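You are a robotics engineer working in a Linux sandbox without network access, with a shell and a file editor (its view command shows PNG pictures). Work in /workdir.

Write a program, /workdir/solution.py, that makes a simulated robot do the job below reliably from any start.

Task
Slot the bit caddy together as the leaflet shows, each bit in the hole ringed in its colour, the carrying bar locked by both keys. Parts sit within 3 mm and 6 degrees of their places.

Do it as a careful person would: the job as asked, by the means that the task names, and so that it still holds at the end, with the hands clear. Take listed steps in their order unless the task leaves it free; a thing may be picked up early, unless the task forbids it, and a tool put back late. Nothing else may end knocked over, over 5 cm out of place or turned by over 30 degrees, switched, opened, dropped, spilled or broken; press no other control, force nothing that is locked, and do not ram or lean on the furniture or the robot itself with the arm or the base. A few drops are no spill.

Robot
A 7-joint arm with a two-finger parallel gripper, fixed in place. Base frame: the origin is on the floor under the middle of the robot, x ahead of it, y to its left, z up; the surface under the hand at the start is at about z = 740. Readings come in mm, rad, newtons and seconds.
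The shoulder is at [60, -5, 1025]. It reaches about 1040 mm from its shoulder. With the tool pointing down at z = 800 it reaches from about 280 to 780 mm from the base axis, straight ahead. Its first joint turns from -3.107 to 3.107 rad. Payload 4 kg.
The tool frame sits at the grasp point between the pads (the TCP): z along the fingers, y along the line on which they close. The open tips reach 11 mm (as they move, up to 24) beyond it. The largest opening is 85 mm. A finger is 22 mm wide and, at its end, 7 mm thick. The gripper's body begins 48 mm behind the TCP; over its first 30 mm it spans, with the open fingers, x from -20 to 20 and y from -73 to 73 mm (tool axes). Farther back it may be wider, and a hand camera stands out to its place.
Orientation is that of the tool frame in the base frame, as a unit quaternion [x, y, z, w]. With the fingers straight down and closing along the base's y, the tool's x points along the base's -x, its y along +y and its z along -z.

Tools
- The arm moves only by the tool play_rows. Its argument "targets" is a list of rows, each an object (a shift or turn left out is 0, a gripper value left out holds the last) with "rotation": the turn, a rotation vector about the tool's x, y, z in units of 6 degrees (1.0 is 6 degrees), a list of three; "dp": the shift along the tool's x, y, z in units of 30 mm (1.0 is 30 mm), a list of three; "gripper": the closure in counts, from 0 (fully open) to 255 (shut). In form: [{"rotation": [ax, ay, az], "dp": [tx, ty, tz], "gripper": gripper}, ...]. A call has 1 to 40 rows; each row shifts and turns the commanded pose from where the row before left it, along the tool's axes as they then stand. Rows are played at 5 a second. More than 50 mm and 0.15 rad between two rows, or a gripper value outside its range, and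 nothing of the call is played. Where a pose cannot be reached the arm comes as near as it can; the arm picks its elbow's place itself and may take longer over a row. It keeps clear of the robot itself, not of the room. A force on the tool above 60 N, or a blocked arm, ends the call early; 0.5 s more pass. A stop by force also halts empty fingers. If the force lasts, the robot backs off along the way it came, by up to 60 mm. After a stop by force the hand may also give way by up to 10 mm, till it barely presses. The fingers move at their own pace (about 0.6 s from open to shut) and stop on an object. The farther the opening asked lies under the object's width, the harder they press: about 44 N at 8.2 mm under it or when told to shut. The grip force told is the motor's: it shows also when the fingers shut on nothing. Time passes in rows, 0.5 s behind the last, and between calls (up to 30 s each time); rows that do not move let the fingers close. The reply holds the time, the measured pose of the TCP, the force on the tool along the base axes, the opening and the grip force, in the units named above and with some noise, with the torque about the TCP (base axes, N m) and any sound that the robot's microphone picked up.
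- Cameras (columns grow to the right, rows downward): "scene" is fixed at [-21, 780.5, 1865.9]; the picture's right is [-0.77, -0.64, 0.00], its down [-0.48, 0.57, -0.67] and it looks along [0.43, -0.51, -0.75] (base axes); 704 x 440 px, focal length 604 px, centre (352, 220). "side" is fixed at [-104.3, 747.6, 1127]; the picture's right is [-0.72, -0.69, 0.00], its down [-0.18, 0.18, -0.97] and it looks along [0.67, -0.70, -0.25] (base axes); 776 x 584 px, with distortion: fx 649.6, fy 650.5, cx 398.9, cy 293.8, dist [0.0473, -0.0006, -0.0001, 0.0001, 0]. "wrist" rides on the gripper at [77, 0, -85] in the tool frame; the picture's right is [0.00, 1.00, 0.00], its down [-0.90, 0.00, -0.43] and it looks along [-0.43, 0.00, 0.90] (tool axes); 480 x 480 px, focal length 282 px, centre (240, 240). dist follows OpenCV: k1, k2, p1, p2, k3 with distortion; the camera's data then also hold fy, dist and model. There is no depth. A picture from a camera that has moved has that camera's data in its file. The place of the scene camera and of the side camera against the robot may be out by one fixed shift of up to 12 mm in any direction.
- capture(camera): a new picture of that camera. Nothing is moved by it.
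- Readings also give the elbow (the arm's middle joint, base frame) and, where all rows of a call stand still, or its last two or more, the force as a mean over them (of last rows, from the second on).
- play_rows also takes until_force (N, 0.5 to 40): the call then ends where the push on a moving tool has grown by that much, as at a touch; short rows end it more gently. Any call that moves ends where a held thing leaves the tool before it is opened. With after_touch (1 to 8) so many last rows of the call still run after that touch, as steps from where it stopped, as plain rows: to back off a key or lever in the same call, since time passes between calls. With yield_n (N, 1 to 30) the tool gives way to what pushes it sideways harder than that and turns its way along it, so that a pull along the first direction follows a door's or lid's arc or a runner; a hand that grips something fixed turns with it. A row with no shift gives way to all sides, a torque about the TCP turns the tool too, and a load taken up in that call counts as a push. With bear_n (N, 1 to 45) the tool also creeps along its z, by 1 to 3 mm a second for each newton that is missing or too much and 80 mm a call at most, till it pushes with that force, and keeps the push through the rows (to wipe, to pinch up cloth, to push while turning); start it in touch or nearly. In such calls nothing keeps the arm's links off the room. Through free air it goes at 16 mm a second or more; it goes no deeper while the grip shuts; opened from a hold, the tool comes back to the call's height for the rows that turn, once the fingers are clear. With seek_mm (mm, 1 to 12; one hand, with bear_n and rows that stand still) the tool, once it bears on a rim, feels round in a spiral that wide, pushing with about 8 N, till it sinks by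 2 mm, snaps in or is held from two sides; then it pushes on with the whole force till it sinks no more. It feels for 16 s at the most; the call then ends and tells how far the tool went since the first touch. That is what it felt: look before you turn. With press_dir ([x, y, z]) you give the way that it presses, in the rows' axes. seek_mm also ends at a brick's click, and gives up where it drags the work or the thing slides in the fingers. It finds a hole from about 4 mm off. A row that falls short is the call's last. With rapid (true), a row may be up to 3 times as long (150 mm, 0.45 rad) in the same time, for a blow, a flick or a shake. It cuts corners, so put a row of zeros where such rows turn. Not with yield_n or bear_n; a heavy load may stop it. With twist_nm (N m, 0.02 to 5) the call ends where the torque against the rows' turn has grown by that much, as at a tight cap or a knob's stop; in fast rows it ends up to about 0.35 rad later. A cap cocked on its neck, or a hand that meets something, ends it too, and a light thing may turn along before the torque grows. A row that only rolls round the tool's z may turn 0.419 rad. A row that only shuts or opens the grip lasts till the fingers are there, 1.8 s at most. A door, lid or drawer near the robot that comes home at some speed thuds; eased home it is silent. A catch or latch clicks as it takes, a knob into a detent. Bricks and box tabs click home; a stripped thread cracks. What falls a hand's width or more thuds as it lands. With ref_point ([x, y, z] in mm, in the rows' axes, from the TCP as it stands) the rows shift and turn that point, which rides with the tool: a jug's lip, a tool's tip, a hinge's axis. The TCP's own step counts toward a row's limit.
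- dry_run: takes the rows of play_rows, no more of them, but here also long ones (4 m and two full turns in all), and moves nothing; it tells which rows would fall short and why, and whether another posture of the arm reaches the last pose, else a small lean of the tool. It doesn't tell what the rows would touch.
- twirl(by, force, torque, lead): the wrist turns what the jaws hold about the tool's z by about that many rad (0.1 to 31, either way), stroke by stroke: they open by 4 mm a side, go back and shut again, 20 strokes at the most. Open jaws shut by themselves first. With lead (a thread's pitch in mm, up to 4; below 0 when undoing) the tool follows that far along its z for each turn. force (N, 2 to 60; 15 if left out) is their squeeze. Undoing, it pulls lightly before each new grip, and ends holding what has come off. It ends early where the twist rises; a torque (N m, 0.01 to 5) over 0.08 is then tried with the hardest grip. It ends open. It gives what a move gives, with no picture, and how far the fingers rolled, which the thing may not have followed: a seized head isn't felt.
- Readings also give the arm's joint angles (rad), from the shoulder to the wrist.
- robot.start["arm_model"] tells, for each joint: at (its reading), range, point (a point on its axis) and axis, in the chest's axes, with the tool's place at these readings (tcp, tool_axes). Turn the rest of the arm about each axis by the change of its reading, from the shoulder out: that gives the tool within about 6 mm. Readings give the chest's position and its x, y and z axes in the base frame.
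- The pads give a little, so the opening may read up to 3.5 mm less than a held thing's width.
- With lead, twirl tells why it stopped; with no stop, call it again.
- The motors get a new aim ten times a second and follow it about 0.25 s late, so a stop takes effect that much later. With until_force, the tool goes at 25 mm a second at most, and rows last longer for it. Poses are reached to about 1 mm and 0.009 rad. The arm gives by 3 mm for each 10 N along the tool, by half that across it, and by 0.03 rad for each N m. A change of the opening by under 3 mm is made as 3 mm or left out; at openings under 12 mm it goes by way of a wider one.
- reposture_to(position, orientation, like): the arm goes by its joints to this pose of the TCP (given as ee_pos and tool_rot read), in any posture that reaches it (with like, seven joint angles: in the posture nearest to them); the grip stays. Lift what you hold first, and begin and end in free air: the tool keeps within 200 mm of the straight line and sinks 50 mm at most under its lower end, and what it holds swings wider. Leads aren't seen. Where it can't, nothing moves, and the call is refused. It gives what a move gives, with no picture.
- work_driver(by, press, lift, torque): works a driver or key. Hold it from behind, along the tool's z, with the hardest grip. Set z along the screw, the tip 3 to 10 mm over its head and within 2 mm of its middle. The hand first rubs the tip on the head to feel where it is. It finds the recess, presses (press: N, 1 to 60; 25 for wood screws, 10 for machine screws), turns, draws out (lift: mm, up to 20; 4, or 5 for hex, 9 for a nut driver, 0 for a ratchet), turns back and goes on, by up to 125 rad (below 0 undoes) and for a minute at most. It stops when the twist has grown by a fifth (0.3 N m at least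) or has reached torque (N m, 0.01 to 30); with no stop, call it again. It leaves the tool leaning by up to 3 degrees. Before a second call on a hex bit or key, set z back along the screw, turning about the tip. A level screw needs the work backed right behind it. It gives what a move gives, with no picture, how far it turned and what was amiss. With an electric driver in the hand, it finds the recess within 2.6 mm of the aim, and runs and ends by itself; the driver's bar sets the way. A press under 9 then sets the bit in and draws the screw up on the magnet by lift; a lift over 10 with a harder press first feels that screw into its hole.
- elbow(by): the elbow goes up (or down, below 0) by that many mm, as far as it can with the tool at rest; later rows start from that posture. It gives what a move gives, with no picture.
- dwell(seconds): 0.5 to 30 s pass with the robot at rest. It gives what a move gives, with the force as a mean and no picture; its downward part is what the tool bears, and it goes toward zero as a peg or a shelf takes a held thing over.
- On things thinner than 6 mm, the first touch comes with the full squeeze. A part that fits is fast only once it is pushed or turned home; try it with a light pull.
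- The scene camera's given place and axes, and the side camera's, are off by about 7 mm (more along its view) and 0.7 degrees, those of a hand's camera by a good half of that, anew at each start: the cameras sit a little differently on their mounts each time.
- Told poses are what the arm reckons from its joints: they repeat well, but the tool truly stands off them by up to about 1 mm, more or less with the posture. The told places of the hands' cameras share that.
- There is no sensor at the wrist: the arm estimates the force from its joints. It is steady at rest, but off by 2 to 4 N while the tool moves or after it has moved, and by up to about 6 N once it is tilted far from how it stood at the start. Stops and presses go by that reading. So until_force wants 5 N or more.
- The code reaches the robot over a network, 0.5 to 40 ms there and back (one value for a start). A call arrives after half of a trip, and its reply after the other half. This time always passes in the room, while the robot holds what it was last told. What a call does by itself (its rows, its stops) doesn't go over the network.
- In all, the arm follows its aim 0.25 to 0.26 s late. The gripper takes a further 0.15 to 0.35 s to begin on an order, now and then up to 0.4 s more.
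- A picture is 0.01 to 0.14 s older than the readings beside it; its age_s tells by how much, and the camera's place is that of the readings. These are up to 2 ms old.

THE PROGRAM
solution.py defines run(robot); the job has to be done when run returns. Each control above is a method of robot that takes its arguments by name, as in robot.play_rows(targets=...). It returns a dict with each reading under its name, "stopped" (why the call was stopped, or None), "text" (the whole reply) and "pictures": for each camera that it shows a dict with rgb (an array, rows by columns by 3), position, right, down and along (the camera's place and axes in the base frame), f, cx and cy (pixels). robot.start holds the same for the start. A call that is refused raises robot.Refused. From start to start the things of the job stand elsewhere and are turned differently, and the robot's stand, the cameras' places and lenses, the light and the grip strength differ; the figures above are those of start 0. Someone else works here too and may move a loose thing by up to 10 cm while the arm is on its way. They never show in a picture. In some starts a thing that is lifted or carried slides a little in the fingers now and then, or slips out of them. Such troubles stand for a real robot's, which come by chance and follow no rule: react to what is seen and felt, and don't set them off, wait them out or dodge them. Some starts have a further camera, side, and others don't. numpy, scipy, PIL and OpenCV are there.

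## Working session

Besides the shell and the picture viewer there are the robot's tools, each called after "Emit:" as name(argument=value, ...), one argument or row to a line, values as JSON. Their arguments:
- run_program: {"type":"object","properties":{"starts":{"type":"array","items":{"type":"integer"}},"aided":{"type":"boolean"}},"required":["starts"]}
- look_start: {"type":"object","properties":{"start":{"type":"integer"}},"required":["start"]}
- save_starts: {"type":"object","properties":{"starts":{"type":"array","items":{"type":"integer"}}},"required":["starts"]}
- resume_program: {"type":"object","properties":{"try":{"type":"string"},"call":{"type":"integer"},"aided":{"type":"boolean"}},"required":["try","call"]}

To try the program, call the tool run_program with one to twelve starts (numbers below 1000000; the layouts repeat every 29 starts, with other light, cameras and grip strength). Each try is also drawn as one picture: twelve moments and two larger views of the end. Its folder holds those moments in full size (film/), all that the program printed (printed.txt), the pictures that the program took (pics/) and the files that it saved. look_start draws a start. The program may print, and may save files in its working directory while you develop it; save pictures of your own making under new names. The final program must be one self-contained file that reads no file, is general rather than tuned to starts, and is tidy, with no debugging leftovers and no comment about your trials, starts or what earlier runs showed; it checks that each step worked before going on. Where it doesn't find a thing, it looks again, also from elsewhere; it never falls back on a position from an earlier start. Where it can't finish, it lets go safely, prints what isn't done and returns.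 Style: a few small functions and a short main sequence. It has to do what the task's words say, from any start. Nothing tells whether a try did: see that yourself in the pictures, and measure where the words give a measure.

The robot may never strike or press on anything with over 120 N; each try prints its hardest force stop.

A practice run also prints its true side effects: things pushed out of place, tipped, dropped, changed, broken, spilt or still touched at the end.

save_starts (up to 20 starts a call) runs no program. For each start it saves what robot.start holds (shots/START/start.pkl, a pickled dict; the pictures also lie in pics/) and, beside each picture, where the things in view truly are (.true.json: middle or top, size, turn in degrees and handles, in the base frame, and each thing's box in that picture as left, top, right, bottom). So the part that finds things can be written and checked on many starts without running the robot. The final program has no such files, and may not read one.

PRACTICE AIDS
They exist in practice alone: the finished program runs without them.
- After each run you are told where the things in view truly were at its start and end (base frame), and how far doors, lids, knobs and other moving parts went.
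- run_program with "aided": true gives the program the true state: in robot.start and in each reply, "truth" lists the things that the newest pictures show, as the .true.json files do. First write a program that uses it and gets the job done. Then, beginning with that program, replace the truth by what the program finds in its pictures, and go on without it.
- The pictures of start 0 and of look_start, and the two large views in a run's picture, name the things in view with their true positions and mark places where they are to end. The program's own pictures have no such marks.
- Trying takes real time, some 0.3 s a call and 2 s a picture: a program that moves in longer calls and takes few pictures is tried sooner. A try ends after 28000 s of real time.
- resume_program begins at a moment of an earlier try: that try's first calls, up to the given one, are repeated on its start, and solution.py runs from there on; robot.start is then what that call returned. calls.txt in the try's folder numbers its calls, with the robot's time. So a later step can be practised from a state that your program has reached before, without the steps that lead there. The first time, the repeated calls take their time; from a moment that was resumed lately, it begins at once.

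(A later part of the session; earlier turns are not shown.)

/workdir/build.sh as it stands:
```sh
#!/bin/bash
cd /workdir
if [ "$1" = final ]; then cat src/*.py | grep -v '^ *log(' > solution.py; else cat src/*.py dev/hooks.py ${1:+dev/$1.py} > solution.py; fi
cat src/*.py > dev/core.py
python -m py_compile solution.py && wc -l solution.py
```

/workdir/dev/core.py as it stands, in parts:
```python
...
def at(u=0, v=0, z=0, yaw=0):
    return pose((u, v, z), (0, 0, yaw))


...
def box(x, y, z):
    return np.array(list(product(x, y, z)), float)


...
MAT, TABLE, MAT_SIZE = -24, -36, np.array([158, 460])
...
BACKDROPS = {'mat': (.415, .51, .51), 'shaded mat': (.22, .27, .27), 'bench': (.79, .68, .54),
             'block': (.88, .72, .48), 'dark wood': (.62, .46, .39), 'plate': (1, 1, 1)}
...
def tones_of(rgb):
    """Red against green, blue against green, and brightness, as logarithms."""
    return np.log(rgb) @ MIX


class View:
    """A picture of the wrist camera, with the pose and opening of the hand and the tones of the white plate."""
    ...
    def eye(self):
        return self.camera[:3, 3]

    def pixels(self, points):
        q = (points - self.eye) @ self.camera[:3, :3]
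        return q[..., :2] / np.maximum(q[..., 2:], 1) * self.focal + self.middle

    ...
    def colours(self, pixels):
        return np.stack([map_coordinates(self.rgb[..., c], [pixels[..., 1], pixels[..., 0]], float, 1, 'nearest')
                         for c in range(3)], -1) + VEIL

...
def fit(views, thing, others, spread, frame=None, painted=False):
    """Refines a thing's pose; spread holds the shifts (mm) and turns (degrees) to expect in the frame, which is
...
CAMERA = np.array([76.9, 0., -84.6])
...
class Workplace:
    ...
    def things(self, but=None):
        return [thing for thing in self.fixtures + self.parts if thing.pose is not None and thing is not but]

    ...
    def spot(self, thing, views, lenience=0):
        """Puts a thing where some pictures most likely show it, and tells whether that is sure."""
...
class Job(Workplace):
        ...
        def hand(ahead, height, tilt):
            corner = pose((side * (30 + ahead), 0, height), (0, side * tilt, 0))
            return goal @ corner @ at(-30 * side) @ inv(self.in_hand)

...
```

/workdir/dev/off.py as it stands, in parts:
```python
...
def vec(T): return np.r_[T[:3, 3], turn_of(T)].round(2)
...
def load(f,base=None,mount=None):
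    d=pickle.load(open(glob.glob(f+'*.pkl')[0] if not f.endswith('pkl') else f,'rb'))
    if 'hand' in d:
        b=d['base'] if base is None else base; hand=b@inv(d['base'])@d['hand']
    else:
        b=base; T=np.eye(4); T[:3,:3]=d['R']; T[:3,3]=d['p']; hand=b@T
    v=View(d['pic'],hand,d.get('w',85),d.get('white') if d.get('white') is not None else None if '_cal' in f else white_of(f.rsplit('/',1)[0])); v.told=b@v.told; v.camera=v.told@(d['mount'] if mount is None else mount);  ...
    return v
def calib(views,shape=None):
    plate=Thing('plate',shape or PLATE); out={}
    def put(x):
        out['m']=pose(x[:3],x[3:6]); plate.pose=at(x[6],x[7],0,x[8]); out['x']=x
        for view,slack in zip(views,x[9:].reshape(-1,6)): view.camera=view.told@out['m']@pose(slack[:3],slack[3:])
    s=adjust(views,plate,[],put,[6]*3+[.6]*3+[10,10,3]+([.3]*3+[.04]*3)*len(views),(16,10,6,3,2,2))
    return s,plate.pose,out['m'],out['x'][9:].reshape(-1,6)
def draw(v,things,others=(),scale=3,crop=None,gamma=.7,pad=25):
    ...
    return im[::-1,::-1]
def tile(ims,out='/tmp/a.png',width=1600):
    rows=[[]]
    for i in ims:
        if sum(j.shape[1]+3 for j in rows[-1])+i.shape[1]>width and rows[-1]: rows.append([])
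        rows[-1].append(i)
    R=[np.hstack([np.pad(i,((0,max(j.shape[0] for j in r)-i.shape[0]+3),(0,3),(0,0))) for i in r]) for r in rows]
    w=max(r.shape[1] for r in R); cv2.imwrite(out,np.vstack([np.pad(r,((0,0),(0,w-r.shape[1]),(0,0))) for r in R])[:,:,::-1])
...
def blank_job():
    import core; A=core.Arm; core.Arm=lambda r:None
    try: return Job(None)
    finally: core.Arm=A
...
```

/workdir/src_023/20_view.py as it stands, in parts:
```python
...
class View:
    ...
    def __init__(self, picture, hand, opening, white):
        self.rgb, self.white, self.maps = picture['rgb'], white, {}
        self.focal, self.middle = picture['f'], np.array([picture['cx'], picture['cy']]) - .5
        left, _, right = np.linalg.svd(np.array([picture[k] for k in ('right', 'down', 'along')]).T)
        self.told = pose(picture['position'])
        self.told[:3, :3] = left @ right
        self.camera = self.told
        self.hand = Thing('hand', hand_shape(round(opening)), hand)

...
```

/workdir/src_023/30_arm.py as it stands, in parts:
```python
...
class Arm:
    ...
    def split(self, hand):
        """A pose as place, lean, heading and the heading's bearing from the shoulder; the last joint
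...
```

View /workdir/runs/023_start401/film.png

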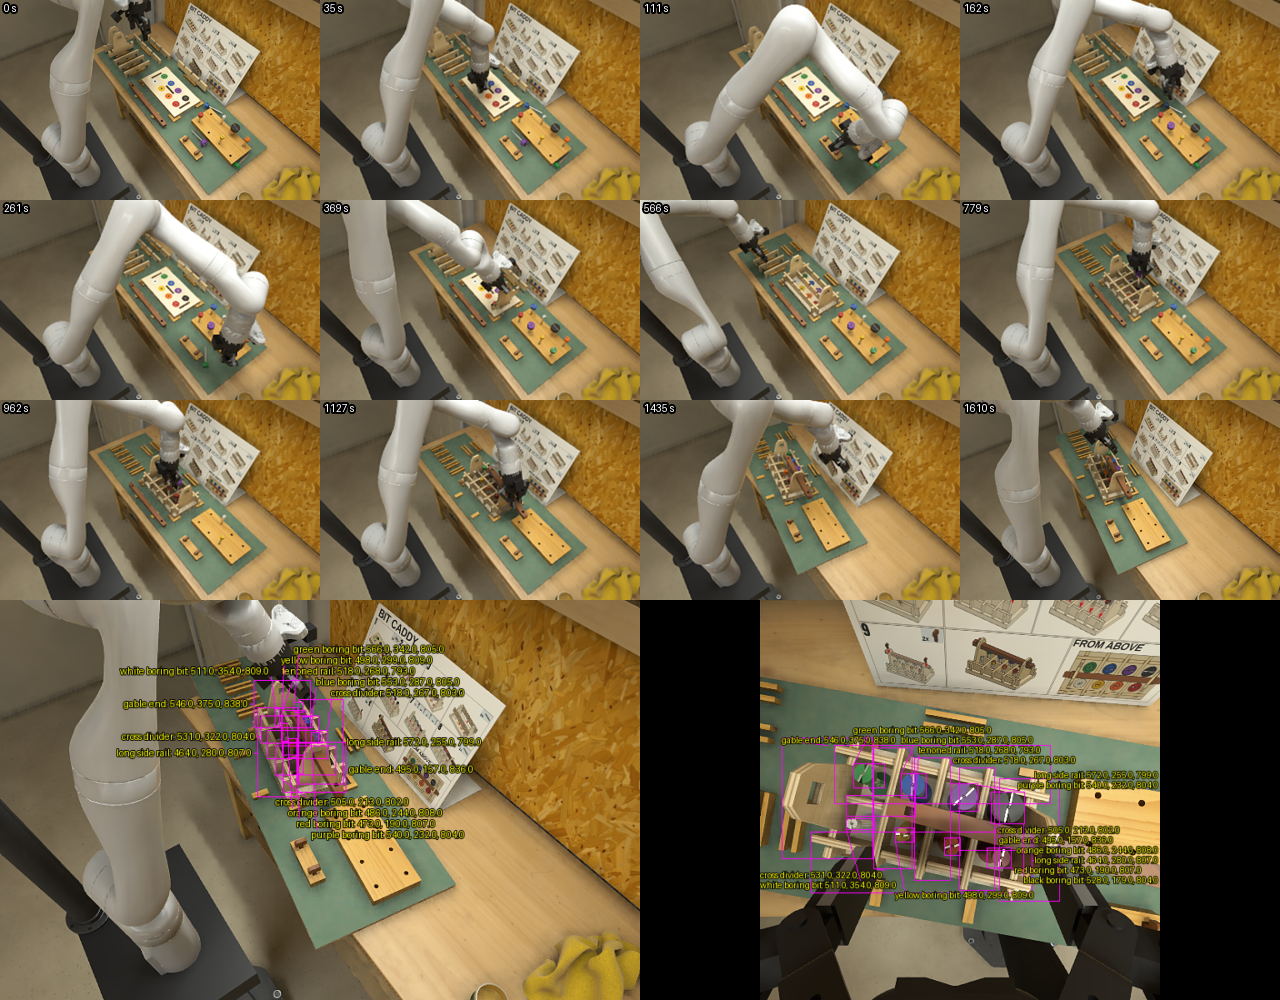

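```bash
cd /workdir; cat runs/023_start401/pics/834_wrist.json | head -c 900; echo; cat > dev/pics.py <<'E'
# usage: pics.py RUNDIR list FROM TO | tile n,n,n [size]
import sys,glob,json,numpy as np,cv2
d='/workdir/runs/'+sys.argv[1]
files=sorted(glob.glob(d+'/pics/*_wrist.json'),key=lambda f:int(f.split('/')[-1].split('_')[0]))[1:]
calls=[l.split() for l in open(d+'/calls.txt')]
caps=[(int(c[0]),float(c[1])) for c in calls if c[3]=='capture']
if sys.argv[2]=='list':
    a,b=float(sys.argv[3]),float(sys.argv[4]); off=len(caps)-len(files)
    for i,f in enumerate(files):
        n,t=caps[i+off]
        if a<=t<=b:
            j=json.load(open(f)); print(f.split('/')[-1][:-11],'call',n,t,np.round(j['position']),np.round(j['along'],2))
else:
    size=int(sys.argv[4]) if len(sys.argv)>4 else 320; ims=[]
    for n in sys.argv[3].split(','):
        im=cv2.resize(cv2.imread(f'{d}/pics/{int(n):03d}_wrist.png'),(size,size),interpolation=cv2.INTER_AREA); cv2.putText(im,n,(4,16),0,.5,(255,255,0),1); ims.append(im)
    k=min(len(ims),1280//size)
    while len(ims)%k: ims.append(0*ims[0])
    cv2.imwrite('/tmp/a.png',np.vstack([np.hstack(ims[i:i+k]) for i in range(0,len(ims),k)]))
E
python dev/pics.py 023_start401 list 1070 1300; awk '$2>1085 && $2<1270' runs/023_start401/calls.txt | awk '{printf "%s:%s%s ", $1,$2,substr($4,1,1)}'
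```

```text
{"position": [541.0, 231.9, 1047.3], "right": [0.0021, -1.0, -0.003], "down": [-1.0, -0.0021, 0.0093], "along": [-0.0093, 0.003, -1.0], "f": 282.3, "cx": 240.0, "cy": 240.0, "age_s": 0.045}
634 call 583 1082.7 [ 551. -288.  923.] [-0.    0.82 -0.57]
643 call 592 1108.8 [590.  88. 999.] [ 0.   -0.77 -0.64]
645 call 594 1110.8 [ 548.   34. 1025.] [ 0.   -0.77 -0.64]
647 call 596 1112.8 [ 509.   88. 1000.] [ 0.   -0.77 -0.64]
651 call 600 1118.4 [549.  74. 971.] [ 0.01 -0.77 -0.64]
660 call 608 1131.7 [583.  46. 944.] [-0.28 -0.58 -0.76]
663 call 611 1136.8 [614. -69. 960.] [-0.51 -0.04 -0.86]
669 call 617 1151.8 [563. 107. 972.] [-0.52 -0.11 -0.85]
680 call 628 1171.2 [ 464.  388. 1047.] [-0.01 -0.   -1.  ]
682 call 630 1173.4 [ 464.  508. 1047.] [-0.01  0.   -1.  ]
684 call 632 1175.6 [ 565.  508. 1046.] [-0.01 -0.   -1.  ]
686 call 634 1177.8 [ 564.  388. 1046.] [-0.01  0.   -1.  ]
689 call 636 1202.1 [ 489.  645. 1046.] [-0.01  0.   -1.  ]
691 call 638 1204.8 [ 627.  570. 1047.] [-0.01  0.   -1.  ]
693 call 640 1207.2 [ 680.  455. 1046.] [-0.01  0.   -1.  ]
695 call 642 1209.8 [ 490.  455. 1046.] [-0.01  0.   -1.  ]
697 call 644 1212.5 [ 490.  265. 1047.] [-0.01  0.   -1.  ]
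699 call 646 1215.1 [ 681.  264. 1046.] [-0.01  0.   -1.  ]
701 call 648 1217.7 [ 681.   75. 1047.] [-0.01  0.   -1.  ]
703 call 650 1220.4 [ 491.   74. 1046.] [-0.01 -0.   -1.  ]
705 call 652 1223.3 [ 491. -115. 1046.] [-0.01  0.   -1.  ]
707 call 654 1225.9 [ 681. -114. 1046.] [-0.01  0.   -1.  ]
709 call 656 1228.5 [ 681. -305. 1046.] [-0.01  0.   -1.  ]
711 call 658 1231.2 [ 491. -305. 1047.] [-0.01  0.   -1.  ]
713 call 660 1264.8 [ 610.   65. 1047.] [-0.01  0.   -1.  ]
716 call 662 1267.0 [ 610.  184. 1046.] [-0.01  0.   -1.  ]
718 call 664 1269.2 [ 710.  185. 1047.] [-0.01  0.   -1.  ]
720 call 666 1271.4 [ 711.   65. 1046.] [-0.01  0.   -1.  ]
722 call 668 1298.8 [ 429.  524. 1047.] [-0.01 -0.   -1.  ]
585:1089.9p 586:1096.3p 587:1097.6p 588:1099.0p 589:1100.1p 590:1101.8p 591:1108.8p 592:1108.8c 593:1110.8p 594:1110.8c 595:1112.8p 596:1112.8c 597:1114.6p 598:1116.4p 599:1118.3p 600:1118.4c 601:1121.8p 602:1123.3p 603:1124.3p 604:1126.5p 605:1128.4p 606:1130.0p 607:1131.6p 608:1131.7c 609:1135.2p 610:1136.8p 611:1136.8c 612:1139.1p 613:1141.0p 614:1147.3p 615:1150.2p 616:1151.7p 617:1151.8c 618:1153.4p 619:1154.7p 620:1155.6p 621:1157.0p 622:1158.0p 623:1159.7p 624:1162.9p 625:1164.2p 626:1167.3r 627:1171.1p 628:1171.2c 629:1173.3p 630:1173.4c 631:1175.5p 632:1175.6c 633:1177.8p 634:1177.8c 635:1202.1p 636:1202.1c 637:1204.7p 638:1204.8c 639:1207.2p 640:1207.2c 641:1209.8p 642:1209.8c 643:1212.4p 644:1212.5c 645:1215.1p 646:1215.1c 647:1217.7p 648:1217.7c 649:1220.3p 650:1220.4c 651:1223.2p 652:1223.3c 653:1225.9p 654:1225.9c 655:1228.5p 656:1228.5c 657:1231.1p 658:1231.2c 659:1264.7p 660:1264.8c 661:1266.9p 662:1267.0c 663:1269.2p 664:1269.2c 
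```

```bash
cd /workdir; python dev/pics.py 023_start401 tile 634,645,651,660,663,669 420
```

```text
(no output)
```

View /tmp/a.png

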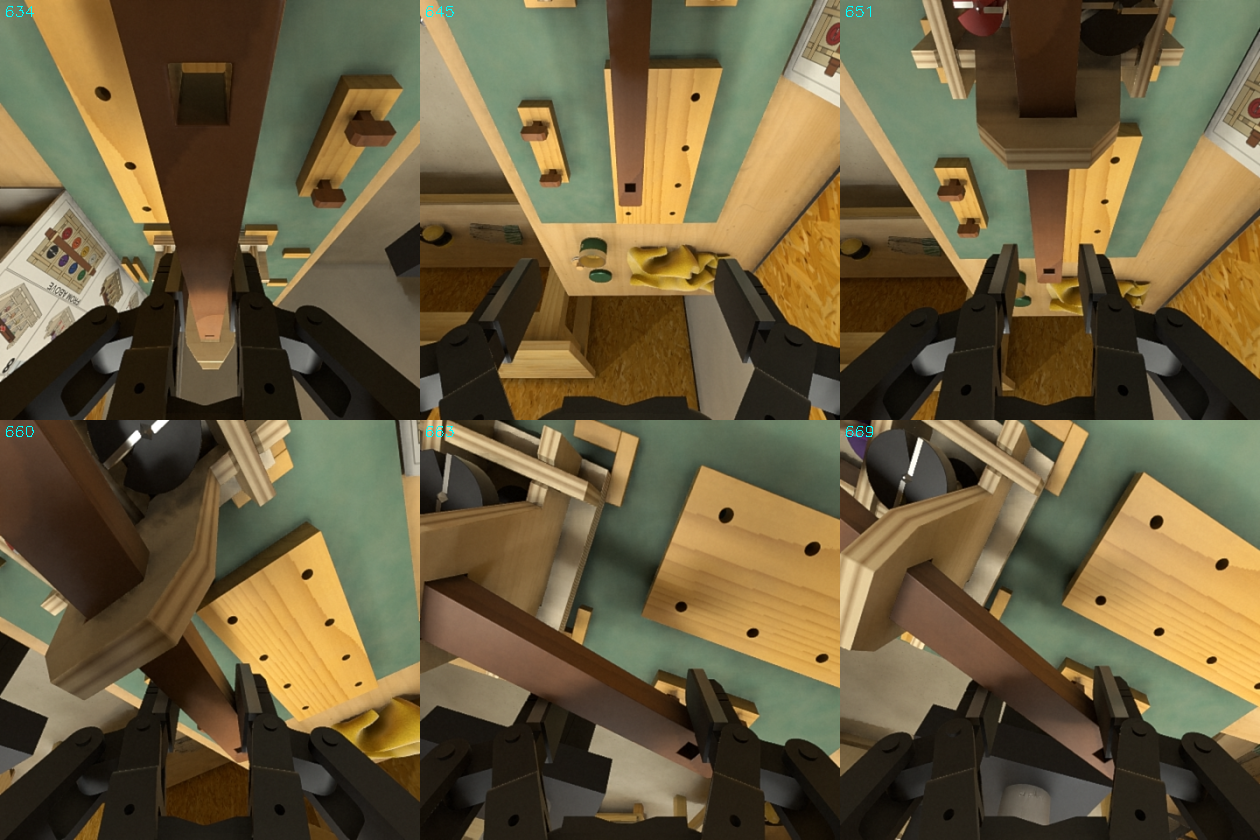

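```bash
cd /workdir; python dev/pics.py 023_start402 list 380 760 | awk '{printf "%s c%s %s %s%s%s%s| ", $1,$3,$4,$5,$6,$7,$8}' | fold -w 200; echo; grep -n repost runs/023_start402/calls.txt | head; sed -n 1,407p src/20_view.py
```

```text
187 c159 390.7 [589.-496.957.]| 189 c161 392.7 [658.-465.955.]| 191 c163 394.7 [653.-529.944.]| 196 c167 413.3 [643.-522.903.]| 202 c173 427.4 [512.-517.951.]| 206 c176 434.9 [514.-517.931.]| 215 c185
 447.9 [512.-515.931.]| 228 c197 466.9 [471.-514.914.]| 233 c201 488.3 [758.-372.970.]| 235 c203 490.3 [702.-329.957.]| 237 c205 492.2 [765.-293.958.]| 242 c209 511.5 [765.-340.936.]| 248 c215 524.1 [
573.-362.920.]| 253 c220 531.9 [568.-350.950.]| 258 c224 539.2 [503.-376.1047.]| 260 c226 541.3 [504.-257.1046.]| 262 c228 543.5 [604.-256.1047.]| 264 c230 545.6 [606.-376.1046.]| 266 c232 560.3 [426.
-342.928.]| 268 c234 562.2 [497.-334.940.]| 270 c236 564.2 [476.-403.937.]| 275 c240 570.3 [454.-375.900.]| 281 c246 583.1 [665.-253.978.]| 287 c252 595.9 [665.-210.944.]| 292 c256 617.0 [440.-620.916
.]| 294 c258 618.9 [489.-571.936.]| 296 c260 621.4 [516.-638.934.]| 300 c264 640.4 [488.-626.897.]| 307 c270 654.7 [583.-455.985.]| 310 c273 662.0 [585.-455.966.]| 316 c279 671.1 [537.-456.946.]| 325 
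c286 685.0 [493.250.1046.]| 327 c288 687.2 [494.371.1046.]| 329 c290 689.3 [595.371.1046.]| 331 c292 691.5 [596.251.1047.]| 334 c294 717.1 [540.396.1046.]| 336 c296 719.7 [730.396.1047.]| 338 c298 722
.3 [730.207.1047.]| 340 c300 724.8 [540.205.1047.]| 342 c302 727.4 [541.16.1046.]| 344 c304 730.0 [730.16.1046.]| 346 c306 732.5 [730.-174.1046.]| 348 c308 735.1 [541.-174.1046.]| 353 c313 749.5 [540.
-365.1046.]| 355 c315 752.1 [731.-365.1046.]| 357 c317 754.7 [700.-520.1047.]| 360 c319 757.2 [541.-554.1047.]| 
1:1 8.0 s reposture_to
155:155 369.4 s reposture_to
311:311 745.9 s reposture_to


# ---------------------------------------------------------------- pictures

VEIL = 10.      # added to all colours, to calm the grain in the dark
EDGE = .03      # the change of tone in one pixel that makes half an edge
MIX = np.array([[1.5, 0, .3], [-1.5, -1, .3], [0, 1, .3]])


def tones_of(rgb):
    """Red against green, blue against green, and brightness, as logarithms."""
    return np.log(rgb) @ MIX


class View:
    """A picture of the wrist camera, with the pose and opening of the hand and the tones of the white plate."""

    def __init__(self, picture, hand, opening, white):
        self.rgb, self.white, self.maps = picture['rgb'], white, {}
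        self.focal, self.middle = picture['f'], np.array([picture['cx'], picture['cy']]) - .5
        left, _, right = np.linalg.svd(np.array([picture[k] for k in ('right', 'down', 'along')]).T)
        self.told = pose(picture['position'])
        self.told[:3, :3] = left @ right
        self.camera = self.told
        self.hand = Thing('hand', hand_shape(round(opening)), hand)

    @property
    def eye(self):
        return self.camera[:3, 3]

    def pixels(self, points):
        q = (points - self.eye) @ self.camera[:3, :3]
        return q[..., :2] / np.maximum(q[..., 2:], 1) * self.focal + self.middle

    def rays(self, pixels):
        return np.c_[(pixels - self.middle) / self.focal, np.ones(len(pixels))] @ self.camera[:3, :3].T

    def colours(self, pixels):
        return np.stack([map_coordinates(self.rgb[..., c], [pixels[..., 1], pixels[..., 0]], float, 1, 'nearest')
                         for c in range(3)], -1) + VEIL

    def tones(self):
        return cv2.GaussianBlur(tones_of(self.rgb + VEIL).astype('f4'), (0, 0), .8)

    def paint(self, *names):
        """For each pixel, from 0 to 255, how surely it shows one of these paints or backdrops."""
        if names not in self.maps:
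            tones, odds = self.tones() - self.white.astype('f4'), {}
            for name, paint in ({name: bit[2] for name, bit in BITS.items()} | BACKDROPS).items():
                tone = tones_of(np.array(paint)).astype('f4')
                width = np.array([.1 + .22 * norm(tone[:2])] * 2 + [.4], 'f4')
                odds[name] = np.exp(-.5 * (tones - tone) ** 2 @ width ** -2)
            share = sum(odds[name] for name in names) / (sum(odds.values()) + .02)
            self.maps[names] = (255 * share * self.clear).astype('u1')
        return self.maps[names]

    def shows(self, points, others=(), owner=None):
        seen = (abs(self.pixels(points) - self.middle) < self.middle - 8).all(-1)
        for other in (self.hand, *others):
            if other is not owner:
                seen &= ~other.hides(points, self.eye, 1 if other is self.hand else -.3)
        return seen

    def visible(self, thing, others=()):
        """The visible edge points of a thing and the edges' directions, in its own frame."""
        eye = apply(inv(thing.pose), self.eye)
        points, ways = thing.shape.edges(eye)
        seen = ~thing.shape.hides(points, eye, -.3) & self.shows(apply(thing.pose, points), others, thing)
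        return points[seen], ways[seen]

    def outline(self, thing, others=()):
        """The visible edge points of a thing, in its own frame, and their normals in the picture."""
        points, ways = self.visible(thing, others)
        step = self.pixels(apply(thing.pose, points + .1 * ways)) - self.pixels(apply(thing.pose, points))
        return points, unit(step[:, ::-1] * (1, -1))

    @cached_property
    def clear(self):
        """Where the hand is not in the picture."""
        cells = np.moveaxis(np.mgrid[2:480:4, 2:480:4][::-1], 0, -1).reshape(-1, 2)
        return np.kron(self.shows(self.eye + 300 * self.rays(cells)).reshape(120, 120), np.ones((4, 4), 'u1'))

    def without(self, things):
        """This view with the edges of some things blotted out."""
        view = copy(self)
        view.clear, view.maps = self.clear.copy(), {}
        for thing in things:
            for pixel in self.pixels(apply(thing.pose, self.visible(thing, things)[0])):
                cv2.circle(view.clear, pixel.round().astype(int).tolist(), 3, 0, -1)
        return view

    def sample(self, image, pixels, *layer):
        x, y = np.moveaxis(pixels.round().astype(int).clip(0, 479), -1, 0)
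        return image[(*layer, y, x)]

    @cached_property
    def ridges(self):
        """For eight directions, thin lines from 0 to 255 where the colour changes that way."""
        tones = self.tones()
        dx, dy = (cv2.Sobel(tones, -1, *d, scale=1 / 8) for d in ((1, 0), (0, 1)))
        layers = []
        for a in np.arange(8) * np.pi / 8:
            across = norm(dx * np.cos(a) + dy * np.sin(a), axis=-1)
            strength = (across - 1.2 * norm(dy * np.cos(a) - dx * np.sin(a), axis=-1)).clip(0)
            step = np.rint([np.sin(a), np.cos(a)]).astype(int)
            peak = (across >= np.roll(across, step, (0, 1))) & (across >= np.roll(across, -step, (0, 1)))
            layers.append((255 * peak * strength ** 2 / (strength ** 2 + EDGE ** 2)).astype('u1'))
        return layers

    def edginess(self, points, ways, blur):
        """How much edge the picture has, within blur pixels, at these points and in these directions."""
        if blur not in self.maps:
            self.maps[blur] = np.array([cv2.GaussianBlur(cv2.dilate(layer, np.ones((int(2 * blur) | 1,) * 2)),
                                                         (0, 0), .7 * blur) for layer in self.ridges]) * self.clear
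        pixels = self.pixels(points)
        step = self.pixels(points + ways) - pixels
        layers = np.rint(np.arctan2(-step[..., 0], step[..., 1]) * 8 / np.pi).astype(int) % 8
        return self.sample(self.maps[blur], pixels, layers) / 255

    def match(self, pixels, normals, reach):
        """The best edge within reach along each normal, and whether there is one."""
        offsets = np.arange(-reach - .75, reach + .76, .25)
        profile = self.colours(pixels[:, None] + offsets[:, None] * normals[:, None])
        profile = profile / profile.mean(1, keepdims=True) @ MIX
        slope, offsets = norm(profile[:, 4:] - profile[:, :-4], axis=-1), offsets[2:-2]
        peak = np.pad((slope[:, 1:-1] >= slope[:, 2:]) & (slope[:, 1:-1] >= slope[:, :-2]), ((0, 0), (1, 1)))
        merit = peak * slope ** 2 / (slope ** 2 + 4 * EDGE ** 2) * np.exp(-.5 * (offsets / reach) ** 2)
        best = merit.argmax(1)
        top = slope[np.arange(len(best)), best]
        weight = (slope - .7 * top[:, None]).clip(0, .3 * top[:, None]) * (abs(offsets - offsets[best, None]) < 1.1)
        offset = weight @ offsets / (weight.sum(1) + 1e-9)
        return pixels + offset[:, None] * normals, (merit.max(1, initial=0) > 0) & (top > .8 * EDGE)


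def adjust(views, thing, others, put, spread, reaches, guess=0):
    """Fits a thing's edges to the pictures; put(x) sets the poses from the unknowns x, which
    have this spread around zero. Returns the share of the edge points that lie on an edge."""
    spread = np.array(spread, float)
    x = np.zeros(len(spread)) + guess
    for reach in reaches:
        put(x * spread)
        marks = []
        for view in views:
            points, normals = view.outline(thing, others)
            marks.append((view, points, normals, *view.match(view.pixels(apply(thing.pose, points)), normals, reach)))
        strong = np.concatenate([mark[-1] for mark in marks])

        def misses(x):
            put(x * spread)
            return np.concatenate([((view.pixels(apply(thing.pose, points)) - found) * normals).sum(1)
                                   for view, points, normals, found, _ in marks])

        miss = misses(x)
        slopes = np.array([(misses(x + 1e-3 * e) - miss) / 1e-3 for e in np.eye(len(x))]).T
        step = np.zeros(len(x))
        for scale in np.geomspace(reach, .2 * reach, 6):
            weight = strong / (1 + ((miss + slopes @ step) / scale) ** 2) / (.5 * reach) ** 2
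            step = np.linalg.solve((slopes.T * weight) @ slopes + np.eye(len(x)), -(slopes.T * weight) @ miss - x)
        x = x + step
    return np.sum(strong & (abs(misses(x)) < .8)) / max(len(strong), 20)


def tint(views, thing, others, places):
    """For each of some poses near a bit's own, how well its head has its paint and its foot is no dark hole."""
    if thing.name not in BITS:
        return np.ones(len(places))
    paint, dark = [np.full((len(places), 1), .4)], [np.zeros((len(places), 1))]
    for view in views:
        head, foot = (view.pixels(apply(places, points[view.shows(apply(thing.pose, points), others, thing)]))
                      for points in (thing.shape.head, thing.shape.foot))
        paint.append(view.sample(view.paint(thing.name), head) / 255)
        dark.append((view.white[2] - 1 - tones_of(view.sample(view.rgb, foot) + VEIL)[..., 2]).clip(0, .3))
    return (.4 + 1.5 * np.hstack(paint).mean(1).clip(0, .4)) * (1 - np.hstack(dark).mean(1))


def likeness(views, thing, others, places, blur):
    """For each of some poses near a thing's own, the share of its edges that the pictures show."""
    total, count = np.zeros(len(places)), 0
    for view in views:
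        points, ways = view.visible(thing, others)
        thin = slice(None, None, 1 + len(points) // 150)
        a, b = apply(places, points[thin]), apply(places, (points + ways)[thin])
        total += view.edginess(a, b - a, blur).sum(1)
        count += a.shape[1]
    return total / max(count, 20)


def fit(views, thing, others, spread, frame=None, painted=False):
    """Refines a thing's pose; spread holds the shifts (mm) and turns (degrees) to expect in the frame, which is
    its own middle if left out. Returns the share of its edges that the pictures show, weighed by paint if asked."""
    frame = thing.pose @ pose(thing.shape.middle) if frame is None else frame
    back, spread, random = inv(frame) @ thing.pose, np.array(spread, float), np.random.default_rng(0)
    crowd = random.normal(size=(500, 6))
    for blur in (2.5, 2.5, 1.2, 1.2, 1.2):
        places = frame @ poses(*np.hsplit(crowd * spread, 2)) @ back
        merit = likeness(views, thing, others, places, blur) * (tint(views, thing, others, places) if painted else 1)
        merit -= .003 * (crowd ** 2 @ (spread > 0))
        elite = crowd[np.argsort(-merit)[:15]]
        crowd = np.vstack([elite, elite[random.integers(15, size=400)]
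                           + .6 * (elite.std(0) + .03) * random.normal(size=(400, 6))])

    def put(x):
        thing.pose = frame @ pose(x[:3], x[3:]) @ back
    support = adjust(views, thing, others, put, spread, (2, 1.5, 1.5), elite[0])
    return support * (tint(views, thing, others, thing.pose[None])[0] if painted else 1)


def pooled(views, images, points):
    """The mean of one image for each view at some points, if two or more views show them."""
    total = number = 0
    for view, image in zip(views, images):
        pixels = view.pixels(points)
        total, number = total + view.sample(image * view.clear, pixels), number + view.sample(view.clear, pixels)
    return total / (number + 1.) * (number > 1)


def peaks(points, score, spacing, n):
    """The indices of the n best points that lie apart."""
    score, best = score.copy(), []
    while len(best) < n and score.max(initial=0) > 0:
        best.append(score.argmax())
        score[norm(points - points[best[-1]], axis=1) < spacing] = 0
    return best


def best_fit(thing, guesses, refine, enough=np.inf):
    """Refines a thing's pose from each guess (weight, pose) and keeps the best; returns its weighted support."""
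    found = [(0, thing.pose)]
    for weight, thing.pose in guesses:
        found.append((weight * refine(), thing.pose))
        if found[-1][0] > enough:
            break
    support, thing.pose = max(found, key=lambda f: f[0])
    return support


def upright_guesses(views, thing, others):
    """Likely poses (weight, pose) of a wooden thing that stands on the mat, by the edges and colour of its top."""
    foot, brim = MAT + 10 * (thing.shape is BAR), min(thing.shape.corners[:, 2].max(), 60)
    grid = np.moveaxis(np.mgrid[-170:171:2, -480:481:2], 0, -1)
    plane = np.dstack([grid, np.full(grid.shape[:2], foot + brim)])
    woods = ['dark wood'] if thing.shape in (BAR, KEY) else ['plate', 'bench', 'block', 'dark wood', 'white']
    colour = cv2.dilate(pooled(views, [view.paint(*woods) for view in views], plane) / 255, np.ones((5, 5)))
    for other in others:
        if other.name not in ('bench', 'rack'):
            colour *= other.distance(plane * (1, 1, 0) + np.clip(other.middle[2], foot + 8, foot + brim) * UP) > 4
    weight = colour.clip(0, .4) / (sum(view.sample(view.clear, view.pixels(plane)) for view in views) + 1.5)
    maps = [(weight * sum(view.edginess(plane, at(yaw=k * 22.5)[:3, 0], 1.2) for view in views)).astype('f4')
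            for k in range(8)]
    points, ways = (a[thing.shape.lines[0][:, 2] == brim] for a in thing.shape.lines)
    scores = []
    for yaw in range(0, 180, 2):
        cells = np.rint(apply(at(yaw=yaw), points)[:, :2] / 2).astype(int)
        layers = np.rint((np.degrees(np.arctan2(ways[:, 1], ways[:, 0])) + yaw) / 22.5).astype(int) % 8
        scores.append(sum(np.roll(maps[k], -cell, (0, 1)) for k, cell in zip(layers, cells)).ravel())
    places, score, yaws = grid.reshape(-1, 2), np.max(scores, 0), 2 * np.argmax(scores, 0)
    return [((score[i] / score.max()) ** .3, at(*places[i], foot, yaws[i])) for i in peaks(places, score, 7, 55)]


def loose_edges(views, others):
    """Straight edges in space that the pictures agree on and that no known thing has, as poses with z along them."""
    heights, found = box(*[range(TABLE, 150, 3)] * 2, (0,))[:, :2, None], []
    for view in views:
        neighbours = [other for other in views if 0 < norm(other.eye - view.eye) < 280]
        segments = cv2.createLineSegmentDetector().detect(cv2.cvtColor(view.rgb, cv2.COLOR_RGB2GRAY))[0]
        for pixels in segments.reshape(-1, 2, 2):
            length, rays = norm(pixels[1] - pixels[0]), view.rays(pixels)
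            if length > 12 and view.sample(view.clear, np.linspace(*pixels, 9)).mean() > .6:
                ends = view.eye + rays * (heights - view.eye[2]) / rays[:, 2:]
                points, ways = np.linspace(ends[:, 0], ends[:, 1], 8)[1:-1], unit(ends[:, 1] - ends[:, 0])
                score = sum(other.edginess(points, ways, 1.2).mean(0) for other in neighbours)
                i = score.argmax()
                middle, gap = ends[i].mean(0), min(other.distance(points[:, i]).mean() for other in others)
                if gap > 3 and abs(middle[0]) < 220 and middle[2] > MAT + 4:
                    found.append((score[i] * length ** .3, pose(middle, swing(UP, ways[i]))))
    middles, scores = np.array([T[:3, 3] for _, T in found]).reshape(-1, 3), np.array([score for score, _ in found])
    return [found[i][1] for i in peaks(middles, scores, 12, 10)]


def fallen_guesses(views, thing, others):
    """Likely poses (weight, pose) of a wooden thing that lies anyhow, with one of its edges on a loose edge."""
    views, (points, ways), guesses = [view.without(others) for view in views], thing.shape.lines, []
    marks, thin = inv(poses(points, swing(UP, ways))), slice(None, None, 1 + len(points) // 70)
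    for edge in loose_edges(views, others):
        near = sorted(views, key=lambda view: norm(view.pixels(edge[:3, 3]) - view.middle))[:4]
        tried = []
        for roll, flip in product(range(0, 360, 10), (0, 180)):
            places = edge @ at(yaw=roll) @ pose(turn=(flip, 0, 0)) @ marks
            a, b = apply(places, points[thin]), apply(places, (points + ways)[thin])
            score = sum(view.edginess(a, b - a, 2.5).mean(1) for view in near) * (a[..., 2].min(1) > TABLE - 4)
            tried.append((score.max(), places[score.argmax()]))
        guesses += [(1, place) for _, place in sorted(tried, key=lambda t: -t[0])[:8]]
    return guesses


def room(thing, others):
    """1 for a thing that stands or is clear of the others, 0 for one that lies deep in them."""
    skin = apply(thing.pose, thing.shape.skin)
    gap = min(other.distance(skin).min() for other in others if other.name != 'rack')
    return np.clip(1.5 + gap / 10, int(thing.stands), 1)


def spot_wood(views, thing, others, fallen):
    """Looks for a wooden thing that stands on the mat or is where it was; a fallen one may lie anyhow or in a seat."""
    def best(guesses, blur, n):
        def promise(guess):
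            weight, thing.pose = guess
            return weight * likeness(views, thing, others, thing.pose[None], blur)[0] * room(thing, others)
        return sorted(guesses, key=promise)[-n:]

    def refine():
        if not fallen:
            return fit(views, thing, others, (1.5, 1.5, .4, 0, 0, .7))
        fit(views, thing, others, (2, 2, 2, 4, 3, 3))
        return fit(views, thing, others, [1] * 6) * room(thing, others)

    guesses = [] if thing.pose is None else [(1, thing.pose)]
    guesses += best(upright_guesses(views, thing, others), 1.2, 4)
    if fallen:
        guesses += [(1, seat.pose) for seat in thing.seats] + best(fallen_guesses(views, thing, others), 2.5, 8)
    return best_fit(thing, guesses, refine)


def streak(views, head, ways):
    """For each direction from a bit's foot to its head, how well a shank there shows, by its tone or its edges."""
    spine = head - np.arange(18, 77, 4)[:, None] * ways[:, None]
    total = number = 0
    for view in views:
        side = unit(np.cross(ways[:, None], view.eye - spine))
        left, *inner, right = (tones_of(view.colours(view.pixels(spine + s * side))) for s in (-7, -2, 0, 2, 7))
        contrast = np.minimum(*(norm(np.mean(inner, 0) - beside, axis=-1) for beside in (left, right)))
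        edges = np.sqrt(np.prod([view.edginess(spine + s * side, ways[:, None], 1.2) for s in (-SHANK, SHANK)], axis=0))
        seen = view.sample(view.clear, view.pixels(spine))
        total += (seen * np.maximum(contrast ** 2 / (contrast ** 2 + .15 ** 2), edges)).sum(1)
        number += seen.sum(1)
    return total / (number + 5.)


def shank_ways(views, head, others):
    """Directions from a bit's foot to its head that show a shank, at rest or on end, best first."""
    n = np.arange(8000) + .5
    up, around = 1 - 2 * n / len(n), n * np.pi * (3 - 5 ** .5)
    ways = np.c_[np.sqrt(1 - up ** 2) * np.cos(around), np.sqrt(1 - up ** 2) * np.sin(around), up]
    spine = head - np.arange(16, 77, 4)[:, None] * ways[:, None]
    gap = np.min([other.distance(spine) for other in others], axis=0).min(1) - SHANK
    ways = ways[(gap > -4.5) & ((gap < 5) | (up < -.995))]
    return list(ways[peaks(ways, streak(views, head, ways), .25, 3)])


def spot_bit(views, bit, others, points, holes=()):
    """Looks for a bit that has its head at one of the points, stands in one of the holes or is where it was."""
    blobs = []
    for view in views:
        size = bit.shape.radius * view.focal / norm(view.eye - points[::37], axis=1).min()
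        share = view.paint(bit.name).astype('f4') / 255
        blobs.append(cv2.GaussianBlur(share, (0, 0), .4 * size) - cv2.GaussianBlur(share, (0, 0), 2 * size))

    def refine():
        """Weighs a fit by its edges, its paint, its shank, its share in plain sight and the room it has."""
        support = fit(views, bit, others, (2, 2, 2, 2.5, 2.5, 0), painted=True)
        head, axis = apply(bit.pose, CROWN * UP), bit.pose[:3, 2]
        edges = support * likeness(views, bit, others, bit.pose[None], 1.2)[0]
        paint = tint(views, bit, others, bit.pose[None])[0] ** .5
        if any(norm(bit.pose[:3, 3] - hole) < 5 for hole in holes) and axis[2] > .97:
            return 1.3 * paint * edges ** .5
        shown, whole = (sum(len(view.visible(bit, hiding)[0]) for view in views) for hiding in (others, ()))
        gap = min(other.distance(head - np.outer(range(0, 75, 4), axis)).min() for other in others)
        return (paint * (edges * streak(views, head, axis[None])[0]) ** (1 / 3)
                * (.4 + .6 * shown / (whole + 1)) * np.clip(1 + gap / 8, 0, 1))

    guesses = [pose(hole) for hole in holes if pooled(views, blobs, hole + CROWN * UP) > .02]
    guesses += [] if bit.pose is None else [bit.pose]
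    paint = np.concatenate([pooled(views, blobs, some) for some in np.array_split(points, 30)])
    points, paint = points[paint > .04], paint[paint > .04]
    paint *= np.min([other.distance(points) for other in others], axis=0) > .6 * bit.shape.radius
    for i in peaks(points, paint, 40, 3):
        guesses += [pose(points[i], swing(UP, way)) @ pose(-CROWN * UP)
                    for way in [UP] * bool(points[i, 2] > 30) + shank_ways(views, points[i], others)]
    return best_fit(bit, [(1, guess) for guess in guesses], refine, .85)


def spot_plate(picture, height):
    """The likeness of the best match to the plate's rings in any camera's picture, and its base pose."""
    cell = 4.
    x, y = np.meshgrid(np.arange(-200, 1000, cell), np.arange(-900, 900, cell))
    axes = np.array([picture[k] for k in ('right', 'down', 'along')]).T
    q = (np.dstack([x, y, 0 * x + height]) - picture['position']) @ axes
    pixels = (q[..., :2] / np.maximum(q[..., 2:], 1) * picture['f'] + (picture['cx'], picture['cy'])).astype('f4')
    top = cv2.remap(picture['rgb'], pixels[..., 0], pixels[..., 1], cv2.INTER_LINEAR).astype('f4')
    top = np.log(cv2.GaussianBlur(top, (0, 0), .8) + 8)
    a, b = np.meshgrid(*[np.arange(-30, 31) * cell] * 2)
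    best = (-1, None)
    for yaw in range(0, 360, 5):
        patch = apply(at(yaw=-yaw), np.dstack([a, b, 0 * a]))[..., :2]
        inside = (abs(patch) < (62, 104)).all(-1).astype('f4')
        pattern = np.zeros(a.shape + (3,), 'f4')
        for _, centre, paint in BITS.values():
            pattern[norm(patch - centre, axis=-1) < RING_RADIUS] = np.log(paint)
        pattern = (pattern - pattern[inside > 0].mean(0)) * inside[..., None]
        overlap = sum(cv2.filter2D(top[..., c], -1, pattern[..., c]) for c in range(3)) / norm(pattern)
        scatter = (cv2.filter2D((top ** 2).sum(-1), -1, inside)
                   - (cv2.filter2D(top, -1, inside) ** 2).sum(-1) / inside.sum())
        score = overlap / np.sqrt(scatter.clip(0) + 20)
        i = np.unravel_index(score.argmax(), score.shape)
        if score[i] > best[0]:
            best = (score[i], at(x[i], y[i], height, yaw))
    return best
```

```bash
cd /workdir; cat dev/off.py; python dev/pics.py 023_start402 list 760 1200 | awk '{printf "%s %s %s%s%s| ", $1,$4,$5,$6,$7}' | fold -w 200; python dev/pics.py 023_start402 list 0 40
```

```text
import sys; sys.path.insert(0,'/workdir/dev')
from core import *
import pickle,glob,time
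np.set_printoptions(suppress=True, linewidth=220)
def vec(T): return np.r_[T[:3, 3], turn_of(T)].round(2)
@lru_cache(None)
def white_of(D):
    d=pickle.load(open(sorted(glob.glob(D+'/v*_survey.pkl'))[0],'rb')); c=load(sorted(glob.glob(D+'/v*_cal.pkl'))[-4],d['base'],d['mount'])
    return tones_of(np.median(c.colours(c.pixels(box((-110, -100, 100, 110), range(-100, 101, 10), (MAT,)))),axis=0)/BACKDROPS['mat'])
def load(f,base=None,mount=None):
    d=pickle.load(open(glob.glob(f+'*.pkl')[0] if not f.endswith('pkl') else f,'rb'))
    if 'hand' in d:
        b=d['base'] if base is None else base; hand=b@inv(d['base'])@d['hand']
    else:
        b=base; T=np.eye(4); T[:3,:3]=d['R']; T[:3,3]=d['p']; hand=b@T
    v=View(d['pic'],hand,d.get('w',85),d.get('white') if d.get('white') is not None else None if '_cal' in f else white_of(f.rsplit('/',1)[0])); v.told=b@v.told; v.camera=v.told@(d['mount'] if mount is None else mount); v.d=d
    return v
def calib(views,shape=None):
    plate=Thing('plate',shape or PLATE); out={}
    def put(x):
        out['m']=pose(x[:3],x[3:6]); plate.pose=at(x[6],x[7],0,x[8]); out['x']=x
        for view,slack in zip(views,x[9:].reshape(-1,6)): view.camera=view.told@out['m']@pose(slack[:3],slack[3:])
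    s=adjust(views,plate,[],put,[6]*3+[.6]*3+[10,10,3]+([.3]*3+[.04]*3)*len(views),(16,10,6,3,2,2))
    return s,plate.pose,out['m'],out['x'][9:].reshape(-1,6)
def draw(v,things,others=(),scale=3,crop=None,gamma=.7,pad=25):
    im=cv2.resize((255*(v.rgb/255)**gamma).astype(np.uint8),None,fx=scale,fy=scale,interpolation=cv2.INTER_CUBIC); allp=[]
    for t in things:
        P,n=v.outline(t,others); px=v.pixels(apply(t.pose,P)); allp.append(px)
        if not len(P): continue
        f,ok=v.match(px,n,2); good=ok&(abs(((f-px)*n).sum(1))<.8)
        for (x,y),g in zip(px,good): cv2.circle(im,(int((x+.5)*scale),int((y+.5)*scale)),1,(0,255,255) if g else (255,0,255),-1)
    allp=np.vstack(allp)
    if crop is None and len(allp): lo=np.clip(allp.min(0)-pad,0,480).astype(int); hi=np.clip(allp.max(0)+pad,0,480).astype(int); crop=(*lo,*hi)
    if crop: im=im[int(crop[1]*scale):int(crop[3]*scale),int(crop[0]*scale):int(crop[2]*scale)]
    return im[::-1,::-1]
def tile(ims,out='/tmp/a.png',width=1600):
    rows=[[]]
    for i in ims:
        if sum(j.shape[1]+3 for j in rows[-1])+i.shape[1]>width and rows[-1]: rows.append([])
        rows[-1].append(i)
    R=[np.hstack([np.pad(i,((0,max(j.shape[0] for j in r)-i.shape[0]+3),(0,3),(0,0))) for i in r]) for r in rows]
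    w=max(r.shape[1] for r in R); cv2.imwrite(out,np.vstack([np.pad(r,((0,0),(0,w-r.shape[1]),(0,0))) for r in R])[:,:,::-1])
SH={'gab':GABLE,'tra':TENONED_RAIL,'ten':TENONED_RAIL,'rai':SIDE_RAIL,'sid':SIDE_RAIL,'div':DIVIDER,'bar':BAR,'key':KEY,'pla':PLATE,'ben':BENCH,'blo':BLOCK}
def rack_shape(p): return RESTS if p[2,3]>-20 else KEY_HOLDER if p[1,3]<-200 else CLEATS
def blank_job():
    import core; A=core.Arm; core.Arm=lambda r:None
    try: return Job(None)
    finally: core.Arm=A
def world(v): return [Thing(n,rack_shape(p) if n=='rack' else KEY_HOLDER if n=='key holder' else SH.get(n[:3]) if n.split()[0] not in BITS else BitShape(BITS[n.split()[0]][0]),p) for n,p in v.d['things']]
def get10(n):
    D='/workdir/runs/010_start0/'; base,M=pickle.load(open(D+'cal.pk','rb')); f=glob.glob(D+f'v{n:03d}*.pkl')[0]
    v=load(f,base,M); W=world(v); t=[w for w in W if w.name==f.split('_')[-2]][0]
    if v.d['held']: t.pose=v.hand.pose@v.d['held'][1]
    return v,t,W
def get(s,n,run='011'):
    f=glob.glob(f'/workdir/runs/{run}_start{s}/v{n:03d}*.pkl')[0]; v=load(f); W=world(v); t=None
    if v.d['held']:
        T=v.hand.pose@v.d['held'][1]; t=min([w for w in W if w.name==v.d['held'][0]],key=lambda w:norm((w.pose-T)[:3,3])); t.pose=T
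    return v,t,W
362 792.6 [762.216.| 364 794.6 [730.158.| 366 796.6 [690.218.| 371 804.0 [660.109.| 373 806.1 [661.229.| 375 808.3 [760.229.| 377 810.4 [761.109.| 379 838.1 [540.395.| 382 840.7 [730.395.| 384 843.2 [
730.206.| 386 845.8 [541.206.| 388 848.4 [540.16.| 390 851.0 [731.15.| 392 853.5 [731.-175.| 394 856.1 [542.-175.| 396 858.6 [541.-365.| 398 861.2 [730.-365.| 400 863.9 [699.-522.| 402 866.4 [540.-554
.| 407 901.8 [660.-302.| 409 904.0 [661.-182.| 411 906.1 [761.-182.| 413 908.2 [761.-301.| 415 937.8 [538.395.| 417 940.4 [729.395.| 419 942.9 [730.206.| 422 945.5 [540.206.| 424 948.1 [541.15.| 426 9
50.6 [730.16.| 428 953.2 [731.-174.| 430 955.8 [541.-175.| 432 958.3 [541.-365.| 434 960.9 [731.-364.| 436 963.6 [700.-520.| 438 966.1 [542.-554.| 441 1001.4 [623.216.| 443 1003.4 [564.255.| 445 1005.
3 [622.295.| 449 1010.2 [624.255.| 453 1016.6 [622.256.994.]| 456 1023.2 [676.-2.| 465 1039.2 [677.-2.| 474 1053.7 [550.-63.| 477 1055.9 [551.57.| 479 1058.0 [652.58.| 481 1060.2 [651.-63.| 483 1069.7
 [753.85.| 485 1072.0 [746.-33.949.]| 487 1074.2 [709.11.906.]| 491 1081.7 [660.-301.| 493 1083.8 [661.-181.| 495 1086.0 [760.-180.| 497 1088.1 [760.-301.| 500 1119.5 [540.397.| 502 1122.0 [730.396.| 
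504 1124.6 [730.206.| 506 1127.2 [540.206.| 508 1129.8 [540.16.| 510 1132.3 [730.16.| 512 1134.9 [730.-175.| 514 1137.5 [540.-174.| 516 1140.0 [540.-364.| 518 1142.6 [730.-364.| 520 1145.3 [699.-520.|
 522 1147.8 [540.-554.| 525 1181.5 [667.-183.| 527 1183.7 [628.-146.| 529 1185.8 [666.-104.| 533 1192.0 [660.-216.| 535 1194.2 [661.-95.| 537 1196.4 [761.-96.| 539 1198.5 [760.-216.| 005 call 4 12.4 [ 613. -136. 1097.] [-0.18  0.   -0.98]
009 call 7 19.4 [ 600. -201. 1027.] [-0.    0.43 -0.9 ]
012 call 9 23.0 [ 601. -171. 1047.] [-0.01  0.   -1.  ]
014 call 11 24.3 [ 600.  -51. 1047.] [-0.01 -0.   -1.  ]
016 call 13 27.8 [ 600.  -21. 1027.] [ 0.   -0.43 -0.9 ]
019 call 15 31.1 [ 661. -112.  946.] [-0.43  0.   -0.9 ]
```

```bash
cd /workdir; cat > dev/plain.py <<'E'
# offline views from the plain pictures of a run of the final build
from off import *
import json
class Run:
    def __init__(s,name,origin,yaw=0):
        s.d='/workdir/runs/'+name; s.base=inv(at(*origin,yaw)); s.mount=np.eye(4); s.white=None
        ns=sorted(int(f.split('/')[-1].split('_')[0]) for f in glob.glob(s.d+'/pics/*_wrist.json')); s.ns=ns
        vs=[s.view(n) for n in ns[2:7]]
        sup,P,s.mount,_=calib(vs); s.base=inv(P)@s.base; v=s.view(ns[3])
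        s.white=tones_of(np.median(v.colours(v.pixels(box((-110,-100,100,110),range(-100,101,10),(MAT,)))),axis=0)/BACKDROPS['mat'])
        print('calib',round(sup,2),vec(P))
    def view(s,n,w=85):
        j=json.load(open(f'{s.d}/pics/{n:03d}_wrist.json')); j['rgb']=cv2.imread(f'{s.d}/pics/{n:03d}_wrist.png')[:,:,::-1].copy()
        v=View(j,np.eye(4),w,s.white); v.told=s.base@v.told; v.camera=v.told@s.mount
        rel=np.eye(4); rel[:3,:3]=np.array([[0,1,0],[-.903,0,-.43],[-.43,0,.903]]).T; rel[:3,3]=CAMERA
        v.hand.pose=v.told@inv(rel); return v
    def views(s,a,b): return [s.view(n) for n in s.ns if a<=n<=b]
NOM=[at(-55,370,MAT),at(-55,425,MAT),at(133,0,MAT,90),at(70,310,MAT,90),at(130,310,MAT,90),at(-55,209,MAT),at(-55,262,MAT),at(-55,315,MAT)]+[None]*8+[at(-133,0,-14,90),at(-105,-250,MAT),at(-105,-320,MAT)]
def nominal_job():
    J=blank_job(); J.block.pose=at(30,-310,MAT)
    for p,T in zip(J.parts,NOM):
        if T is not None: p.pose,p.lost,p.rack.pose=T,False,T
    return J
E
cat > dev/_v.py <<'E'
from plain import *
import core
core.log=lambda *a:print(*a)
R=Run('023_start402',(601,-115,775.7)); J=nominal_job(); g=J.gables[0]
vs=R.views(325,331)
for k in (0,1):
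    g=J.gables[k]; g.pose=NOM[k]
    print('nominal', fit(vs,g,J.things(g),(1.5,1.5,.4,0,0,.7)), vec(g.pose))
    g.pose=NOM[k]; J.spot(g,vs); g.pose=NOM[k]
g=J.gables[0]
tile([draw(v,J.gables,J.things(),2) for v in vs],width=1300)
J.spot(g,R.views(334,360))
E
./build.sh t3 >/dev/null; cd dev; time python _v.py
```

```text
calib 0.99 [-0.5   0.86  0.    0.    0.    0.05]
nominal 0.7876106194690266 [-54.14 370.13 -24.65   0.     0.    -0.04]Traceback (most recent call last):
  File "/workdir/dev/_v.py", line 9, in <module>
    g.pose=NOM[k]; J.spot(g,vs); g.pose=NOM[k]
                   ~~~~~~^^^^^^
  File "/workdir/dev/core.py", line 1220, in spot
    log('  spot', thing.name, round(support, 2), thing.pose is not None and (vec(thing.pose)[:3], thing.pose[:3, 2].round(2), vec(thing.pose)[5]))
                                                                             ^^^
NameError: name 'vec' is not defined

real	0m18.719s
user	0m19.383s
sys	0m0.168s
```

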